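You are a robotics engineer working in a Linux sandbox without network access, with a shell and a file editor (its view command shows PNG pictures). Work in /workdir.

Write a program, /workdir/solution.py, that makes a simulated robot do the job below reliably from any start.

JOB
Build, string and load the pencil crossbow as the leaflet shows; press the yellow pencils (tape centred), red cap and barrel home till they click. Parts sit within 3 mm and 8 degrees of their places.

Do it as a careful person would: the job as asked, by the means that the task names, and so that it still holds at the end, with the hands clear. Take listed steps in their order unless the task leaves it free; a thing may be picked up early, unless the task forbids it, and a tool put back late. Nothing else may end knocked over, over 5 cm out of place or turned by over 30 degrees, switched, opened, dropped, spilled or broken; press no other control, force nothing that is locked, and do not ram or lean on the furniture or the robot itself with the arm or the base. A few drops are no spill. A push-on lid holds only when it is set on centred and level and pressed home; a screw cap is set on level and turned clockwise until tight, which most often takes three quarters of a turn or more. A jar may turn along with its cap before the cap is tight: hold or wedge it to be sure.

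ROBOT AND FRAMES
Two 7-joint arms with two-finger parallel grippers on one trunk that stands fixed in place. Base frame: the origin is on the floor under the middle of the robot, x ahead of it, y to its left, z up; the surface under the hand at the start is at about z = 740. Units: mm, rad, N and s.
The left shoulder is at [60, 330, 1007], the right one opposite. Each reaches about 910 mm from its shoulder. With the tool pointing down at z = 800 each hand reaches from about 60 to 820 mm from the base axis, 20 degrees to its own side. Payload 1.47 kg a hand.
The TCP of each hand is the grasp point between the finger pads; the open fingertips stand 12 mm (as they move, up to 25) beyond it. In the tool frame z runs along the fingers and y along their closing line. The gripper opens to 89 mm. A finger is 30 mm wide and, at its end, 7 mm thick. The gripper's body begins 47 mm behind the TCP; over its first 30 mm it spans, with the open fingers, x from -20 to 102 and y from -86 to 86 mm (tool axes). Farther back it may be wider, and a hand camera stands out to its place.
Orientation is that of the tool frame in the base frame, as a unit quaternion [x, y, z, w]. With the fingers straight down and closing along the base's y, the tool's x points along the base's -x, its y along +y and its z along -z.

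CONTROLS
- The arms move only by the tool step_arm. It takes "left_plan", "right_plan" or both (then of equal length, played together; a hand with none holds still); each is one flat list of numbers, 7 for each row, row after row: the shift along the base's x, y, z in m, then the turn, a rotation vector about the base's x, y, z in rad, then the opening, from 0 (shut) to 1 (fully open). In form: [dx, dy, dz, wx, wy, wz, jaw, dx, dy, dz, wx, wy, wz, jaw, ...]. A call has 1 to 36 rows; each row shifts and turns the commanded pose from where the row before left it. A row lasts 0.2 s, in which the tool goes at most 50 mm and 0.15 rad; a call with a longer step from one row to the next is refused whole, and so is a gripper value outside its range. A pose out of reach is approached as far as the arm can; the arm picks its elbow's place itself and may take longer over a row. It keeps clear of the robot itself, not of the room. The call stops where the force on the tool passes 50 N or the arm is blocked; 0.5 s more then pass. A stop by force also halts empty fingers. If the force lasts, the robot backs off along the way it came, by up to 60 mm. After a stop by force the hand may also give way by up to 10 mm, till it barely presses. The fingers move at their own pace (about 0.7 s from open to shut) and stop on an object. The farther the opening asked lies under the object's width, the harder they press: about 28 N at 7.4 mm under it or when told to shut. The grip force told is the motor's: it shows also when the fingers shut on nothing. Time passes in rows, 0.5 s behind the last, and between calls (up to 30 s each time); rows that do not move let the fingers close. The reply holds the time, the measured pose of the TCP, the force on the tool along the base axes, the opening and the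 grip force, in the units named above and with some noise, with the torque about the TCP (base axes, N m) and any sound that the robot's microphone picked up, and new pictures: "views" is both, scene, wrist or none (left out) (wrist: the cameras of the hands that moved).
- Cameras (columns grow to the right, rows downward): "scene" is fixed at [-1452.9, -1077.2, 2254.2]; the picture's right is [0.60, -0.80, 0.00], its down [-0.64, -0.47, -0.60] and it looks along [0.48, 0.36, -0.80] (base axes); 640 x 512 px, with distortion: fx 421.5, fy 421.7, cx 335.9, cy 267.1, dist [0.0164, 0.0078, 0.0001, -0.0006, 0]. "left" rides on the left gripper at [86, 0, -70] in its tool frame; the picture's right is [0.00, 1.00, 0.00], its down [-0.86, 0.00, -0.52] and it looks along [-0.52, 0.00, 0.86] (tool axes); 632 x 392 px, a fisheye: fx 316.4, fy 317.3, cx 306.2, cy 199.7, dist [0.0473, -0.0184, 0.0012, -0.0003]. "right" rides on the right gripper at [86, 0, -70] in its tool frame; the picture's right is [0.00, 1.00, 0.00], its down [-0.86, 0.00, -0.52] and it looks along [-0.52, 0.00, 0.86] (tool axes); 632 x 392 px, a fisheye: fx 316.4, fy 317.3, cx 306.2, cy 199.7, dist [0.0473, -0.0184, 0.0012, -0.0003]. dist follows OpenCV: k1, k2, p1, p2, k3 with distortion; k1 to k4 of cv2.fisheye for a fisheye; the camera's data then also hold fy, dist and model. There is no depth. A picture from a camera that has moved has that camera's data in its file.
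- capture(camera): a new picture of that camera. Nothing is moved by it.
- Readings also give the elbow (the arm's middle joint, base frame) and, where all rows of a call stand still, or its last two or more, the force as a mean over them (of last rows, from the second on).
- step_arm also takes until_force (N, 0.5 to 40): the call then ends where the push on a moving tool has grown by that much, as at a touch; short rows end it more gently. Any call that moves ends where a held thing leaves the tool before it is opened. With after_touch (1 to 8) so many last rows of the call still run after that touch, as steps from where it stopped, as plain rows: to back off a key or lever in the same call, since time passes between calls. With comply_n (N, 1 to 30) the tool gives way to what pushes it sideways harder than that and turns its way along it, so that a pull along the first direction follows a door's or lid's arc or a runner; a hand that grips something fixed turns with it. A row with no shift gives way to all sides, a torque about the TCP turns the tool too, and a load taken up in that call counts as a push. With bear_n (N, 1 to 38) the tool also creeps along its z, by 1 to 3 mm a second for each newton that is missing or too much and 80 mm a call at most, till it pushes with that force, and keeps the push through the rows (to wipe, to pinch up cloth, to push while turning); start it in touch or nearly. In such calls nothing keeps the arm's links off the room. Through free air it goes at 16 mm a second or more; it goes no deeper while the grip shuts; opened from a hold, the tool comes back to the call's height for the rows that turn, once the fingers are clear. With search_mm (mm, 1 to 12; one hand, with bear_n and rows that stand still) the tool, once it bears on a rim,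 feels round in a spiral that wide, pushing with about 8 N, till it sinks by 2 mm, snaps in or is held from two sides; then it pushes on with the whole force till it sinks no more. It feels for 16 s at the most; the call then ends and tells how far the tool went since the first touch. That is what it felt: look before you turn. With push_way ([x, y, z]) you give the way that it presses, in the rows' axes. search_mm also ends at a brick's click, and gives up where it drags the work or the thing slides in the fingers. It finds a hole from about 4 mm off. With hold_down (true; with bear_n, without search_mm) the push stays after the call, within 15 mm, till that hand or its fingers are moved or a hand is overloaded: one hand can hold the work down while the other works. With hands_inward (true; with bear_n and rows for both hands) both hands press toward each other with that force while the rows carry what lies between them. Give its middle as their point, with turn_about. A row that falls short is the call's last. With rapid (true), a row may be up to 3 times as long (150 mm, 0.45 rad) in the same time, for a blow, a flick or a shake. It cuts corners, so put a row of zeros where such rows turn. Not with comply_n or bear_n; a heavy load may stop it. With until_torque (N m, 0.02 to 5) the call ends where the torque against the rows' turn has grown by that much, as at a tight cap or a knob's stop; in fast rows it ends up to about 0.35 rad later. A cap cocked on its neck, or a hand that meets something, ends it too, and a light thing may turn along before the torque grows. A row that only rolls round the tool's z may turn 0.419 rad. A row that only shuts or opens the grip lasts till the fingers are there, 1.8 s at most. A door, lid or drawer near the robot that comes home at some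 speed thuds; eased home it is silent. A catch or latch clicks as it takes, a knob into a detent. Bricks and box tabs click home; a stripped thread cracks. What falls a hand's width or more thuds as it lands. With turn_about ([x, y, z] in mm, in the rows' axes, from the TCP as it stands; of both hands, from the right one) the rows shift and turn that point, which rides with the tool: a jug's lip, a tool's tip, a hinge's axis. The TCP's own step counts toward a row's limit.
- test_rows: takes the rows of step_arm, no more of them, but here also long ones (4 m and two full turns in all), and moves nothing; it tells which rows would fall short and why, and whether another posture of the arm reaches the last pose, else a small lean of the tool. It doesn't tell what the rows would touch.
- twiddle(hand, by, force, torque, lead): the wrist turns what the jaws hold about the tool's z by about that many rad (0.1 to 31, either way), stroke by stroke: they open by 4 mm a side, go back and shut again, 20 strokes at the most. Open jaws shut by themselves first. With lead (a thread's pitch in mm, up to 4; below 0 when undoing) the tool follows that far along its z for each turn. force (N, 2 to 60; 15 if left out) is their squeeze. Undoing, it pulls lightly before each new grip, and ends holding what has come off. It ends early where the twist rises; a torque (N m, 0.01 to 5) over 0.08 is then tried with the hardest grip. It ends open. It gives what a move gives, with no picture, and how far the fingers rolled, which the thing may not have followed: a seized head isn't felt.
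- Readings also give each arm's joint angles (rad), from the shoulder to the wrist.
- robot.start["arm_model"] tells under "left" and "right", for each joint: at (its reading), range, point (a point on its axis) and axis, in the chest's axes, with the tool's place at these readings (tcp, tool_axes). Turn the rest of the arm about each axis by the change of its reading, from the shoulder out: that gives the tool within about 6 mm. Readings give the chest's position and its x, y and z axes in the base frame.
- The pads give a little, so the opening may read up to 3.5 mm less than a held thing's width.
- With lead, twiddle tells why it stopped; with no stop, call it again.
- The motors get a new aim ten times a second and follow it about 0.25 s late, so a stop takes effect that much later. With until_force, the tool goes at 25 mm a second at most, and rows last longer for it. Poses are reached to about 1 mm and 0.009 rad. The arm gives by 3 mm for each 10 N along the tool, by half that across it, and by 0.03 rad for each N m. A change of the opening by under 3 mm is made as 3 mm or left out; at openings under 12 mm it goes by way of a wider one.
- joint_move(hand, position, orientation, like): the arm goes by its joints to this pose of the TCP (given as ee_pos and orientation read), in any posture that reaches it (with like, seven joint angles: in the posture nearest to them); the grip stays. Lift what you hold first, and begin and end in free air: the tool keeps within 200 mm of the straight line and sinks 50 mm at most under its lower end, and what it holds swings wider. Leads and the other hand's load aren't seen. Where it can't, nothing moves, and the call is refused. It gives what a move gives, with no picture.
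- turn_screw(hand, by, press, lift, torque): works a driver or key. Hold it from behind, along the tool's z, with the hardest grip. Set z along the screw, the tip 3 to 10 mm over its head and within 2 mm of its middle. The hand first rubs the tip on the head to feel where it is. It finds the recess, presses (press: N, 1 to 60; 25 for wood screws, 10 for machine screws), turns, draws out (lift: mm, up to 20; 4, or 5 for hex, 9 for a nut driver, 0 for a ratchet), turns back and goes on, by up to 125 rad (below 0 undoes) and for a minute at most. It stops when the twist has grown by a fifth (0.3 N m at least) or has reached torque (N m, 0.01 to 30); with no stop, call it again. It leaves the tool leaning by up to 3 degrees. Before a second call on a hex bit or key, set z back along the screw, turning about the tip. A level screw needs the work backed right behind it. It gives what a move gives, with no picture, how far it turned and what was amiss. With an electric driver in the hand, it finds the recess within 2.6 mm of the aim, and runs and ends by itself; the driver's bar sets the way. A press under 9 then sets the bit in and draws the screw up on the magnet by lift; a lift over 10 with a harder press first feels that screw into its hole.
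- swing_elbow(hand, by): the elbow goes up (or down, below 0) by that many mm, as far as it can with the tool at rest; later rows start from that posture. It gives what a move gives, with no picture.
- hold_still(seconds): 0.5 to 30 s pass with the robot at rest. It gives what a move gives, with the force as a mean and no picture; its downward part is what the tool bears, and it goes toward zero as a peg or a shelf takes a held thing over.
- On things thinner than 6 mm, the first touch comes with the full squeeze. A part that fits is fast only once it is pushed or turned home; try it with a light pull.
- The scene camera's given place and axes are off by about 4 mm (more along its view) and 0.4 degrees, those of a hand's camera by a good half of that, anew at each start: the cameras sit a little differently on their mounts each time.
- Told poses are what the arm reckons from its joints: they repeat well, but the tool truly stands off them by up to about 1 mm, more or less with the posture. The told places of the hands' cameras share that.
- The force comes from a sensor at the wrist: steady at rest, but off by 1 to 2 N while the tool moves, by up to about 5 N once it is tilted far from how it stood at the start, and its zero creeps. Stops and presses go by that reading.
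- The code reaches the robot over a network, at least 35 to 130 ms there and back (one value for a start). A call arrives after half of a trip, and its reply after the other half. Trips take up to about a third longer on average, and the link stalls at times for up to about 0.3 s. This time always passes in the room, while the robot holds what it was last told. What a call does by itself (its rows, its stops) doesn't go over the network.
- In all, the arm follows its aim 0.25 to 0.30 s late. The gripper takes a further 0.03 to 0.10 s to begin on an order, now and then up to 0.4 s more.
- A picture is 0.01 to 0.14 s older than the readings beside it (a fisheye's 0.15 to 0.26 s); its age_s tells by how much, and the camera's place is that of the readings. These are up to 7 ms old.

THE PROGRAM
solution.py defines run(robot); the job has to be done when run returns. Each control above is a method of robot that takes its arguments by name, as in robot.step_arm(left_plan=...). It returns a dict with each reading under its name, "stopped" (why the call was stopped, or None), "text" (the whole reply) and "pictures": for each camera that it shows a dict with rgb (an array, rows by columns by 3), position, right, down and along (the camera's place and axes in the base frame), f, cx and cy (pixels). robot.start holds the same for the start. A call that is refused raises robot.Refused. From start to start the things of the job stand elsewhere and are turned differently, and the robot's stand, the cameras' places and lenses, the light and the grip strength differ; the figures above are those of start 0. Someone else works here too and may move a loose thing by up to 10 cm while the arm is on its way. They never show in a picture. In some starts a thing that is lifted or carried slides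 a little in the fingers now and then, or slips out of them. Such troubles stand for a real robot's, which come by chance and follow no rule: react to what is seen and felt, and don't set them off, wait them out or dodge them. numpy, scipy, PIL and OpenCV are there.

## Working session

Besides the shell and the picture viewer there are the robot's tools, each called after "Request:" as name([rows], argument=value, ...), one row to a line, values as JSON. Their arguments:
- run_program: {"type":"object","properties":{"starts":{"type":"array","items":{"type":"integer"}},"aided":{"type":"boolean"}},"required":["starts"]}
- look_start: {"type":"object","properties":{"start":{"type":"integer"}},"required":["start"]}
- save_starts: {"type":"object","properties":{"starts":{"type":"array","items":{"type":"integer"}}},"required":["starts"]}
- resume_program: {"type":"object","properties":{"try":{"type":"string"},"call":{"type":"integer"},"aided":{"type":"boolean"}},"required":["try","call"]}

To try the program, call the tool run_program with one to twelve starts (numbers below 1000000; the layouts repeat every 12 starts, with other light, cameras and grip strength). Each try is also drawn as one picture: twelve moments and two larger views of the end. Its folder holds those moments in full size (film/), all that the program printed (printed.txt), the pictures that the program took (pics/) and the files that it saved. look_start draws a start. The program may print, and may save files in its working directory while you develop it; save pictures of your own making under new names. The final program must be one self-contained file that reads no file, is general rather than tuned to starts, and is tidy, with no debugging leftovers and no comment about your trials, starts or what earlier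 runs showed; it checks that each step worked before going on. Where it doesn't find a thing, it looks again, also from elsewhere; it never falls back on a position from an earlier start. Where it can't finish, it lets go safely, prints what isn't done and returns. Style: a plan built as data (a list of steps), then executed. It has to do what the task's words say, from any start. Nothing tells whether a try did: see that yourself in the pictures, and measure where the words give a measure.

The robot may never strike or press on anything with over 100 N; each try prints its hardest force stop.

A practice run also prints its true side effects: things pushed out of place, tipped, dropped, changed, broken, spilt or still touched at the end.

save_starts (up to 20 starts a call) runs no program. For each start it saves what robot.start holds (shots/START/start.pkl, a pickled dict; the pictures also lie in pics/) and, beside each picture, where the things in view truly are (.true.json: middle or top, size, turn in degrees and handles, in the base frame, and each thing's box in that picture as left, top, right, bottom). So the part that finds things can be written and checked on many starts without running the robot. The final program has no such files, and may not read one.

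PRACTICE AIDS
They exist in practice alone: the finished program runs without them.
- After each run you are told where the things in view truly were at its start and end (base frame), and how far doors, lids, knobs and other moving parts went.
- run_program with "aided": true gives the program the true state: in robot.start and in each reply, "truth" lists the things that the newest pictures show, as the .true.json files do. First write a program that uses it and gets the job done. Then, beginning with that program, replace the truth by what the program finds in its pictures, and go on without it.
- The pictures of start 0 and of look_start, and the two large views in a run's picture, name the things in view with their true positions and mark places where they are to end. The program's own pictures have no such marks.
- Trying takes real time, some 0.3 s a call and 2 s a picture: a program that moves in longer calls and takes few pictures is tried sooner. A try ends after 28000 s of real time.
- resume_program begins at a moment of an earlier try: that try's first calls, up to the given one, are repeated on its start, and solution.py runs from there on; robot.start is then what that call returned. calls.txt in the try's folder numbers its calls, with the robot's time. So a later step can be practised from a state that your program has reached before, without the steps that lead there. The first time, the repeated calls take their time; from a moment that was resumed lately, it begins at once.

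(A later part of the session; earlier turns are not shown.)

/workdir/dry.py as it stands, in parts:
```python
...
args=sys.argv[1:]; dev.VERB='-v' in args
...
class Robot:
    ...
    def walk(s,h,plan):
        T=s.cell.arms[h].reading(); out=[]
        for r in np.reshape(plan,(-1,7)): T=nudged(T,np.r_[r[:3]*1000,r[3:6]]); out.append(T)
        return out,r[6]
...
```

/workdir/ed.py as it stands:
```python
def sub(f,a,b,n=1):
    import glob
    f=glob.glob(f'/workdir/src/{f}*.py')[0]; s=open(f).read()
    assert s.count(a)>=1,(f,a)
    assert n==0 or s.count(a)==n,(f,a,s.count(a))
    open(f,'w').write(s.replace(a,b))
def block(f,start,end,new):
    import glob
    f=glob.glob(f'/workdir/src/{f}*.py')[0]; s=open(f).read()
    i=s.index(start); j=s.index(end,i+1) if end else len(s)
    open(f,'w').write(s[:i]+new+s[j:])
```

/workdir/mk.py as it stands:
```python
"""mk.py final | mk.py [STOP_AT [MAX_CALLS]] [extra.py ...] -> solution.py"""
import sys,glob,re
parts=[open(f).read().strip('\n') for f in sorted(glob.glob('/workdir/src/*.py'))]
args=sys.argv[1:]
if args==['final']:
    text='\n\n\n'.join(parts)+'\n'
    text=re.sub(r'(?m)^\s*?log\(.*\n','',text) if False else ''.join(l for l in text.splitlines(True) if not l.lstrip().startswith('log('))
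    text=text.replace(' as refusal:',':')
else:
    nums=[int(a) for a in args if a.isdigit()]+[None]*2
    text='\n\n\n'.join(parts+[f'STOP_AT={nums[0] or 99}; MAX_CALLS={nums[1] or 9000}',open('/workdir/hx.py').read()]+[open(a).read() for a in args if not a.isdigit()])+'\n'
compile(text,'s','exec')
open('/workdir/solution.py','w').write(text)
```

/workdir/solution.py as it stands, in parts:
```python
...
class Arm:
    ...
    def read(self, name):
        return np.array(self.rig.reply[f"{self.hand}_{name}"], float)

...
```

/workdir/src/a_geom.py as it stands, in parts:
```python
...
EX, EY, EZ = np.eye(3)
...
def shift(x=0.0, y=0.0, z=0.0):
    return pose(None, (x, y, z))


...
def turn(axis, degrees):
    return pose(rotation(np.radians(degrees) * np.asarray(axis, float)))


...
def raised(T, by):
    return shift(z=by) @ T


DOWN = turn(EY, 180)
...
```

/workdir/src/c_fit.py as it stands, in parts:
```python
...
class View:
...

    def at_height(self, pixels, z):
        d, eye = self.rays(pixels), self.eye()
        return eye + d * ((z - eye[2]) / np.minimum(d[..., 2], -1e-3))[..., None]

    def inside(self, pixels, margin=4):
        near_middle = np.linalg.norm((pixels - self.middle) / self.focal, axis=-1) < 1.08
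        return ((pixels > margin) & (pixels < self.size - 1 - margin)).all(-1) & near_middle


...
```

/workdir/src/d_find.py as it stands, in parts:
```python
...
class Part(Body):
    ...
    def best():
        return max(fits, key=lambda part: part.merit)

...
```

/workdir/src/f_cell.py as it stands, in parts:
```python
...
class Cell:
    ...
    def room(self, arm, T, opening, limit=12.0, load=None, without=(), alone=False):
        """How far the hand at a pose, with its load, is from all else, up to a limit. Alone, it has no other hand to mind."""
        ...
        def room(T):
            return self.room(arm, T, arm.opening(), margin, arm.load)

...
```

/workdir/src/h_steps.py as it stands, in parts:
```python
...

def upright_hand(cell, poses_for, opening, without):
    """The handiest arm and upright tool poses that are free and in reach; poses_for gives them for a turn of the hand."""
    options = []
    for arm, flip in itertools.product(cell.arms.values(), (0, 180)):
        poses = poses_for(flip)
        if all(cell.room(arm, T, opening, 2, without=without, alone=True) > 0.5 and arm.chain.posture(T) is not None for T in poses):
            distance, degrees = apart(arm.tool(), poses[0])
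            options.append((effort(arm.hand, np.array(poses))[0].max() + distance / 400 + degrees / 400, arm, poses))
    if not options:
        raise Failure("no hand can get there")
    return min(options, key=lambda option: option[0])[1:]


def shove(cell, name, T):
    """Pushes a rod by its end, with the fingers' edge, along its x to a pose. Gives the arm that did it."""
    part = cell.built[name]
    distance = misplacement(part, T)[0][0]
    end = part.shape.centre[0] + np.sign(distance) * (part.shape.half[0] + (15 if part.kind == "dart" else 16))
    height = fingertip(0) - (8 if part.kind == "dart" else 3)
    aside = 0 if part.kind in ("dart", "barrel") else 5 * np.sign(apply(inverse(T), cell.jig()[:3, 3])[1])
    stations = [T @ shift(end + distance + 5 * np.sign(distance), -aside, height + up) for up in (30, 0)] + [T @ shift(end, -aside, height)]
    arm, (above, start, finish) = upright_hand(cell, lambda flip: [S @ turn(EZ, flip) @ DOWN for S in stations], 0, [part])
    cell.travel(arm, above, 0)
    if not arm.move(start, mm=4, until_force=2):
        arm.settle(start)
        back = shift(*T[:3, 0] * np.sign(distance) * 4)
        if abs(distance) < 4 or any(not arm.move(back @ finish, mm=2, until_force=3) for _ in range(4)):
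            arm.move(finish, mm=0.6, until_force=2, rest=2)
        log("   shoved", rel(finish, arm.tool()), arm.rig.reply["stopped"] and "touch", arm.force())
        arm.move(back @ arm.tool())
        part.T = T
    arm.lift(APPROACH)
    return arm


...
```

```bash
cd /workdir && export OMP_NUM_THREADS=1 && python mk.py final && wc solution.py && grep -n -E "TRUTH|DESCRIBE|WHERE|\brel\(|\blog\(|truth|open\(" solution.py; awk 'length>140{print FILENAME": "FNR": "length}' solution.py; python -m pyflakes solution.py 2>&1 | head; cat dry.py | head -80; cat hx.py
```

```text
  2633  16213 125469 solution.py
656:    logs = np.log(cv2.GaussianBlur(view.rgb.astype(np.float32), (0, 0), 0.8) + 4)
solution.py: 2188: 143
solution.py: 2282: 144
python3.13: No module named pyflakes
"""dry.py [-v] [from=K] S... : kinematic dry run of the plan, perception patched out"""
from p1 import *
import traceback, copy
args=sys.argv[1:]; dev.VERB='-v' in args
FROM=int(([a[5:] for a in args if a.startswith('from=')] or [12])[0]); SEED=int(([a[5:] for a in args if a.startswith('seed=')] or [0])[0]); RESET='reset' in args
G=dev.__dict__
class Refused(Exception): pass
class Robot:
    Refused=Refused
    def __init__(s,k):
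        s.start=pickle.load(open(f'/workdir/shots/{k}/start.pkl','rb')); s.rep={k:v for k,v in s.start.items() if k!='pictures'}; s.n=0; s.warn=[]
    def put(s,h,T,jaw=None):
        s.rep=dict(s.rep); a=s.cell.arms[h]; q=a.chain.posture(T)
        s.rep[h+'_ee_pos']=T[:3,3]; s.rep[h+'_orientation']=Rotation.from_matrix(T[:3,:3]).as_quat()
        if q is not None: s.rep[h+'_joint angles']=q
        if jaw is not None: s.rep[h+'_opening']=jaw*89 if jaw else s.width
    def walk(s,h,plan):
        T=s.cell.arms[h].reading(); out=[]
        for r in np.reshape(plan,(-1,7)): T=nudged(T,np.r_[r[:3]*1000,r[3:6]]); out.append(T)
        return out,r[6]
    def hard(s,h,Ts):
        a=s.cell.arms[h]; last=a.joints()[6]
        for T in Ts:
            w=apply(T,[0,0,-WRIST])-SHOULDER[h]
            if np.linalg.norm(w)>REACH+8: return 'far'
            q=a.chain.posture(T)
            if q is not None:
                if abs(q[6]-last)>3.5: return 'wrist'
                last=q[6]
    def step_arm(s,until_force=None,bear_n=None,hold_down=None,push_way=None,**kw):
        s.n+=1; (k,plan),=kw.items(); h=k[:-5]; Ts,jaw=s.walk(h,plan); stop=None
        names=[f.name for f in traceback.extract_stack()]
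        if until_force and names[-4] in('hold_jig','push_home') and np.linalg.norm(plan[:3])<0.0011: Ts=Ts[:5]; stop='touch'
        if until_force and names[-4]=='push_home' and until_force>10: s.cell.rig.clicks+=1
        if s.hard(h,Ts): s.warn.append((s.hard(h,Ts),names[-6:-3]))
        s.put(h,Ts[-1],jaw); s.rep['stopped']=stop; return s.rep
    def test_rows(s,**kw):
        s.n+=1; (k,plan),=kw.items(); h=k[:-5]; why=s.hard(h,s.walk(h,plan)[0])
        if why: log('   # short',why)
        return {'text':'short' if why else 'every row is in reach'}
    def joint_move(s,hand,position,like,orientation):
        s.n+=1; s.put(hand,pose(Rotation.from_quat(orientation).as_matrix(),position)); s.rep['stopped']=None; return s.rep
Arm.look=lambda s:None
def study(s,guess,arm):
    pass
def mo(s,g,v,r):
    g.score=.8; g.merit=2; return g
Cell.make_out=mo; Cell.survey=lambda s,keep=None:None
Cell.refit=lambda *a,**k:True; G['string_shows']=lambda *a:1
G['last_look']=lambda *a:np.zeros(3); G['sight_load']=lambda *a:None
_pick=pick
def pk(cell,choice,*a,**k):
    cell.rig.robot.width=choice.grip.width; cell.rig.robot.picks.append(f'{choice.arm.hand[0]}{choice.cost:.1f}'); _pick(cell,choice,*a,**k)
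G['pick']=pk
_st=stand_twin
def st(cell,arm,R,place):
    o=_st(cell,arm,R,place); o.T=ring_at(turn(EZ,rng.uniform(0,360)),apply(o.T,RING)+np.r_[rng.normal(0,7,2),0])
    if RESET and place[2]>760 and not hasattr(cell,'once'): cell.once=1; o.T=resting_on('tip',turn(EX,90),place)
    return o
G['stand_twin']=st
def ent(cell,arm,name,thread):
    for T in stations(cell,name): arm.move(holding(arm,T))
G['enter']=ent
PUSHED=[a[7:].replace('_',' ') for a in args if a.startswith('pushed=')]
def ver(cell,arm,name):
    part=cell.built[name]; cell.inspect(arm,goal(cell,name)[:3,3],ROD_VIEWS if part.kind in('yellow','green') else CHECK_VIEWS)
    if name in PUSHED and not hasattr(part,'done') and name not in cell.pushed and (part.kind!='band' or name.replace('band','tip') in cell.built):
        cell.pushed.append(name); part.T=goal(cell,name)@shift({'band':8,'barrel':3}.get(part.kind,-3))
    part.score=.8; return part
G['examine']=ver
def sl(cell,arm,T,thread): arm.move(holding(arm,T))
G['slide']=sl
_free=Cell.free
def fr(s,arm,poses,margin):
    ok=_free(s,arm,poses,margin)
    if not ok and margin<6:
        r=[s.room(arm,T,arm.opening(),margin,arm.load) for T in poses]; k=int(np.argmin(r)); T=poses[k]
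        who=[(b.kind,i) for b in s.bodies() for i,m in enumerate([Body(sh,T) for sh in hand_shapes(arm.opening())]+[Body(arm.load.shape,T@arm.load.T)]) if gap(m,b,margin)<margin]
        print('      not free',k,'of',len(poses),round(r[k],1),who,apply(inverse(s.jig()),T[:3,3]),[f.name for f in traceback.extract_stack()][-5:-3])
    return ok
import pickle, time, os, sys, traceback
np.set_printoptions(suppress=True,precision=2,linewidth=170)
NAMES={'saddle':'cross saddle','cap':'cross cap','tip':'string tip','band':'wound band','peg':'banded clothes peg','yellow':'taped pencil','green':'stock pencil','barrel':'short barrel','dart':'eraser-tipped dart'}
_H={}
def log(*a):
    if 'f' not in _H: _H['f']=open('log.txt','a')
    r=_H.get('robot'); print(f"{r.n:4d}" if r else '',*a,file=_H['f'],flush=True)
    if a and a[0]=='FAILURE': print(r.n,*a); r.fails+=1
MAX_FAILS=7
def rel(A,B):
    d=twist_between(np.eye(4),inverse(A)@B); return np.r_[d[:3],np.degrees(d[3:])]
def TRUTH(part):
    r=_H.get('robot'); ts=[t for t in (r.lasttruth if r else []) if NAMES[part.kind] in t['name']]
    if not ts: return ''
    t=min(ts,key=lambda t:np.linalg.norm(np.array(t['centre'])-part.middle()))
    return f"ERR {part.middle()-t['centre']} true yaw {t.get('yaw')} tilt {t.get('tilt')}"
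def DESCRIBE(c):
    if c is None: return None
    U=c.T@c.grip.tool; V=c.seat.poses[-1]@c.grip.tool
    return f"{c.arm.hand} cost {c.cost:.2f} w {c.grip.width} open {c.opening} drop {c.drop} tip {apply(c.grip.tool,[0,0,fingertip(c.grip.width)])} lean {angle(U[:3,2],-EZ):.0f}>{angle(V[:3,2],-EZ):.0f} yaw {stance(U)[6]:.0f}>{stance(V)[6]:.0f} seatcost {c.seat.cost:.1f}"
def WHERE():
    return '>'.join(f.name for f in traceback.extract_tb(sys.exc_info()[2])[1:])
class Proxy:
    def __init__(s,r,n=0): s.r=r; s.n=n; s.start=r.start; s.Refused=r.Refused; s.lasttruth=[]; s.fails=0; s.note(r.start); s.times=collections.Counter(); s.clock=r.start['clock']
    def note(s,rep):
        if rep.get('truth'): s.lasttruth=rep['truth']
    def __getattr__(s,k):
        f=getattr(s.r,k)
        def g(**kw):
            if s.n>MAX_CALLS or s.fails>MAX_FAILS: raise Enough()
            s.n+=1; rep=f(**kw); s.note(rep)
            if k!='capture' and k!='test_rows':
                extra={a:b for a,b in rep.items() if not a.startswith(('left_','right_','chest','stopped in','stops so')) and 'joints allow' not in a and a not in('text','pictures','truth','clock') and b is not None}
                if 'by as much' in extra.get('stopped',''): del extra['stopped']
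                if extra: log('   #',rep['clock'],str(extra)[:300])
            if k=='test_rows' and 'every row' not in rep['text']: log('   #',rep['text'][:200])
            return rep
        return g
_look=Arm.look
def look(self):
    v=_look(self); n=_H['robot'].n; tag=sys._getframe(1).f_code.co_name
    if tag=='inspect': tag=sys._getframe(2).f_code.co_name
    pickle.dump(dict(hand=v.hand,told=v.mount.told,merr=v.mount.error,wood=v.mount.wood,rgb=v.rgb,focal=v.focal,middle=v.middle,dist=v.dist,reading=v.reading,error=v.error,opening=v.opening,truth=_H['robot'].lasttruth,
        bodies=[(b.kind,b.T) for b in _H['cell'].bodies()],load=self.load and (self.load.kind,self.load.T)),open(f'k_{n:04d}_{tag.replace("_","")}.pkl','wb'))
    return v
Arm.look=look
class _P(pickle.Pickler):
    def persistent_id(s,o):
        if isinstance(o,Shape): return ('shape',[k for k,v in SHAPES.items() if v is o][0])
        if isinstance(o,Proxy): return ('robot',0)
        if o is _Cell: return ('class','_Cell')
        if isinstance(o,type) and globals().get(o.__name__) is o: return ('class',o.__name__)
        if o is _H['cell'].rig.reply: return ('reply',0)
class _U(pickle.Unpickler):
    def persistent_load(s,p):
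        return SHAPES[p[1]] if p[0]=='shape' else _H['robot'] if p[0]=='robot' else _H['robot'].start if p[0]=='reply' else globals()[p[1]]
_perform=perform
def perform(cell,action,name):
    k=PLAN.index((action,name)); r=_H['robot']
    if k<_H['first']: return None
    if k>=STOP_AT: return 'dev stop'
    if k>_H['first']:
        _P(open(f'cp_{k:02d}.pkl','wb')).dump((cell,r.n,k,{h:cell.rig.reply[h] for h in cell.rig.reply if h not in('pictures',)})); log('CHECKPOINT',k,'cpu',round(time.process_time()),'rss',__import__('resource').getrusage(0).ru_maxrss//1024,time.strftime('%H:%M'))
    return _perform(cell,action,name)
ATTEMPTS=5
class Enough(BaseException): pass
_Cell=Cell; _run=run
def run(robot):
    global Cell
    r=_H['robot']=Proxy(robot); _H['first']=0
    if robot.start['clock']>1:
        _H['cell']=None; cell,r.n,_H['first'],reply=min((_U(open(f,'rb')).load() for f in open('/workdir/resume.txt').read().split()),key=lambda c:abs(c[3]['clock']-robot.start['clock']))
        cell.rig.reply=dict(reply,**robot.start)
    else: cell=_Cell(r,[kind for kind,_ in SEATS.values()])
    _H['cell']=cell; Cell=lambda *a:cell
    try: _run(r)
    except Enough: print('enough'); log('ENOUGH')
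    except Exception:
        log(traceback.format_exc()); print(traceback.format_exc()[-700:])
    log('END',cell.rig.reply['clock'],'cpu',round(time.process_time())); print('calls',r.n,'cpu',round(time.process_time()))
```

```bash
cd /workdir && export OMP_NUM_THREADS=1 && sed -n '2188p;2282p' solution.py && python - <<'EOF'
import ast,collections,re
src=open('/workdir/solution.py').read(); t=ast.parse(src)
names=collections.Counter(re.findall(r'[A-Za-z_][A-Za-z_0-9]*',src))
print('defined once only:',[n for n in {x.name for x in ast.walk(t) if isinstance(x,(ast.FunctionDef,ast.ClassDef))}|{y.id for x in t.body if isinstance(x,ast.Assign) for z in x.targets for y in ast.walk(z) if isinstance(y,ast.Name)} if names[n]==1])
for f in ast.walk(t):
    if isinstance(f,ast.FunctionDef):
        st={n.id for n in ast.walk(f) if isinstance(n,ast.Name) and isinstance(n.ctx,ast.Store)}|{a.arg for a in f.args.args}
        ld={n.id for n in ast.walk(f) if isinstance(n,ast.Name) and isinstance(n.ctx,ast.Load)}
        u=st-ld-{'_','self'}
        if u: print(f.name,u)
attrs=collections.Counter(n.attr for n in ast.walk(t) if isinstance(n,ast.Attribute) and isinstance(n.ctx,ast.Load))
print('attrs never read',{n.attr for n in ast.walk(t) if isinstance(n,ast.Attribute) and isinstance(n.ctx,ast.Store)}-set(attrs))
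EOF
python mk.py 99 2000 && (timeout 560 python dry.py from=0 0 1 2 3 4 5 > /tmp/d1.txt 2>&1 & timeout 560 python dry.py from=0 6 7 8 9 10 11 > /tmp/d2.txt 2>&1; wait; cut -c1-200 /tmp/d1.txt /tmp/d2.txt)
```

```text
        if room > 15 and cost < best[0] and all(cell.room(arm, raised(T, up), 0, 9, without=[cell.furniture["jig"]] * (up < 9), alone=True) > 8
    arm, (above, near) = upright_hand(cell, lambda flip: [raised(top, up) @ turn(EZ, across + 90 + flip) @ DOWN for up in (22, 4)], opening, [])
defined once only: ['at_height']
attrs never read set()
== layout 0 calls 663 picks r1.1 l0.2 l2.4 l0.1 l2.3 r2.9 r1.6 r1.0 l0.9 l1.8 l1.8 r1.7 l1.0 r1.9 l0.6 warn [] t 24
== layout 1 calls 656 picks r1.2 l0.1 l2.3 l0.2 l2.4 r1.2 r3.4 r1.0 l1.2 r2.1 l1.9 r2.1 r0.7 r1.9 l0.3 warn [] t 20
== layout 2 calls 711 picks r1.1 l0.3 l2.4 l0.2 l2.4 r1.3 r1.0 r0.8 r13.8 r1.4 l1.8 r2.1 l1.9 r1.9 r1.2 r1.9 r0.3 warn [] t 19
== layout 3 calls 658 picks r1.2 l0.2 l2.4 l0.1 l2.3 r1.2 r1.1 r1.5 l1.3 r0.0 l1.8 r1.1 l0.5 r2.6 l0.3 warn [] t 19
== layout 4 calls 677 picks r2.3 l0.1 l2.3 l0.2 l2.3 r1.8 r1.0 r1.2 l1.2 r1.9 l1.8 r1.0 r1.1 r1.9 l0.3 warn [] t 19
== layout 5 calls 701 picks r3.5 l0.1 l2.3 l0.2 l2.4 r1.6 r1.0 r1.6 r13.8 r1.4 l2.2 r3.6 l2.0 r1.2 l1.3 r3.4 l0.9 warn [] t 20
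== layout 6 calls 657 picks l2.0 l0.1 l2.3 l0.2 l2.3 r1.3 r1.0 r1.0 l2.0 r0.0 l1.8 r2.0 l1.0 r1.9 l0.3 warn [] t 20
== layout 7 calls 654 picks r1.2 l0.2 l2.4 l0.1 l2.3 l1.5 r1.8 r1.0 l1.4 r2.4 l1.8 r1.8 l1.4 r2.1 l0.4 warn [] t 23
== layout 8 calls 656 picks r2.3 l0.1 l2.3 l0.2 l2.3 r1.7 r1.0 r1.0 l1.1 r1.8 l1.8 r2.2 r0.3 r1.9 r0.3 warn [] t 22
== layout 9 calls 660 picks l1.2 l0.1 l2.3 l0.1 l2.3 r1.7 r1.0 r1.0 l0.6 r2.4 l1.8 r1.1 r0.1 r1.9 l0.3 warn [] t 17
== layout 10 calls 686 picks l1.2 l0.1 l2.3 l0.2 l2.3 r2.2 r1.0 r1.2 r0.7 l1.9 r0.0 l1.8 r0.9 r1.3 r1.9 l0.3 warn [] t 18
== layout 11 calls 665 picks l1.1 l0.1 l2.3 l0.2 l2.3 r2.8 r0.9 r2.8 l1.3 l2.2 l1.8 r1.5 r0.9 r1.9 r0.3 warn [] t 21
```

```bash
cd /workdir && export OMP_NUM_THREADS=1 && cat > /tmp/e.py <<'EOF'
import sys; sys.path.insert(0,'/workdir')
from ed import *
block('c','    def at_height(','    def inside(','')
sub('h','''        if room > 15 and cost < best[0] and all(cell.room(arm, raised(T, up), 0, 9, without=[cell.furniture["jig"]] * (up < 9), alone=True) > 8
                                                for up in (-2, 9, 25, 50)):
''','''        way_down = (cell.room(arm, raised(T, up), 0, 9, without=[cell.furniture["jig"]] * (up < 9), alone=True) for up in (-2, 9, 25, 50))
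        if room > 15 and cost < best[0] and all(free > 8 for free in way_down):
''')
sub('h','''    arm, (above, near) = upright_hand(cell, lambda flip: [raised(top, up) @ turn(EZ, across + 90 + flip) @ DOWN for up in (22, 4)], opening, [])
''','''    stations = [raised(top, up) @ turn(EZ, across + 90) for up in (22, 4)]
    arm, (above, near) = upright_hand(cell, stations, opening, [])
''')
sub('h','''    arm, (above, start, finish) = upright_hand(cell, lambda flip: [S @ turn(EZ, flip) @ DOWN for S in stations], 0, [part])
''','''    arm, (above, start, finish) = upright_hand(cell, stations, 0, [part])
''')
sub('h','''def upright_hand(cell, poses_for, opening, without):
    """The handiest arm and upright tool poses that are free and in reach; poses_for gives them for a turn of the hand."""
''','''def upright_hand(cell, frames, opening, without):
    """The handiest arm, and its tool poses pointing down at some level frames, either way round, free and in reach."""
''')
sub('h','''        poses = poses_for(flip)
''','''        poses = [T @ turn(EZ, flip) @ DOWN for T in frames]
''')
sub('h','''    stations = [raised(top, up)''','''    frames = [raised(top, up)''')
sub('h','''upright_hand(cell, stations, opening, [])''','''upright_hand(cell, frames, opening, [])''')
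sub('h','''    stations = [T @ shift(end + distance''','''    frames = [T @ shift(end + distance''')
sub('h','''upright_hand(cell, stations, 0, [part])''','''upright_hand(cell, frames, 0, [part])''')
EOF
python /tmp/e.py && grep -n "at_height" *.py | grep -v solution | cut -c1-80; python mk.py 99 2000 && timeout 560 python dry.py from=0 0 5 | cut -c1-200; mkdir -p bak/src_k && cp src/* bak/src_k/
```

```text
== layout 0 calls 663 picks r1.1 l0.2 l2.4 l0.1 l2.3 r2.9 r1.6 r1.0 l0.9 l1.8 l1.8 r1.7 l1.0 r1.9 l0.6 warn [] t 22
== layout 5 calls 701 picks r3.5 l0.1 l2.3 l0.2 l2.4 r1.6 r1.0 r1.6 r13.8 r1.4 l2.2 r3.6 l2.0 r1.2 l1.3 r3.4 l0.9 warn [] t 17
```

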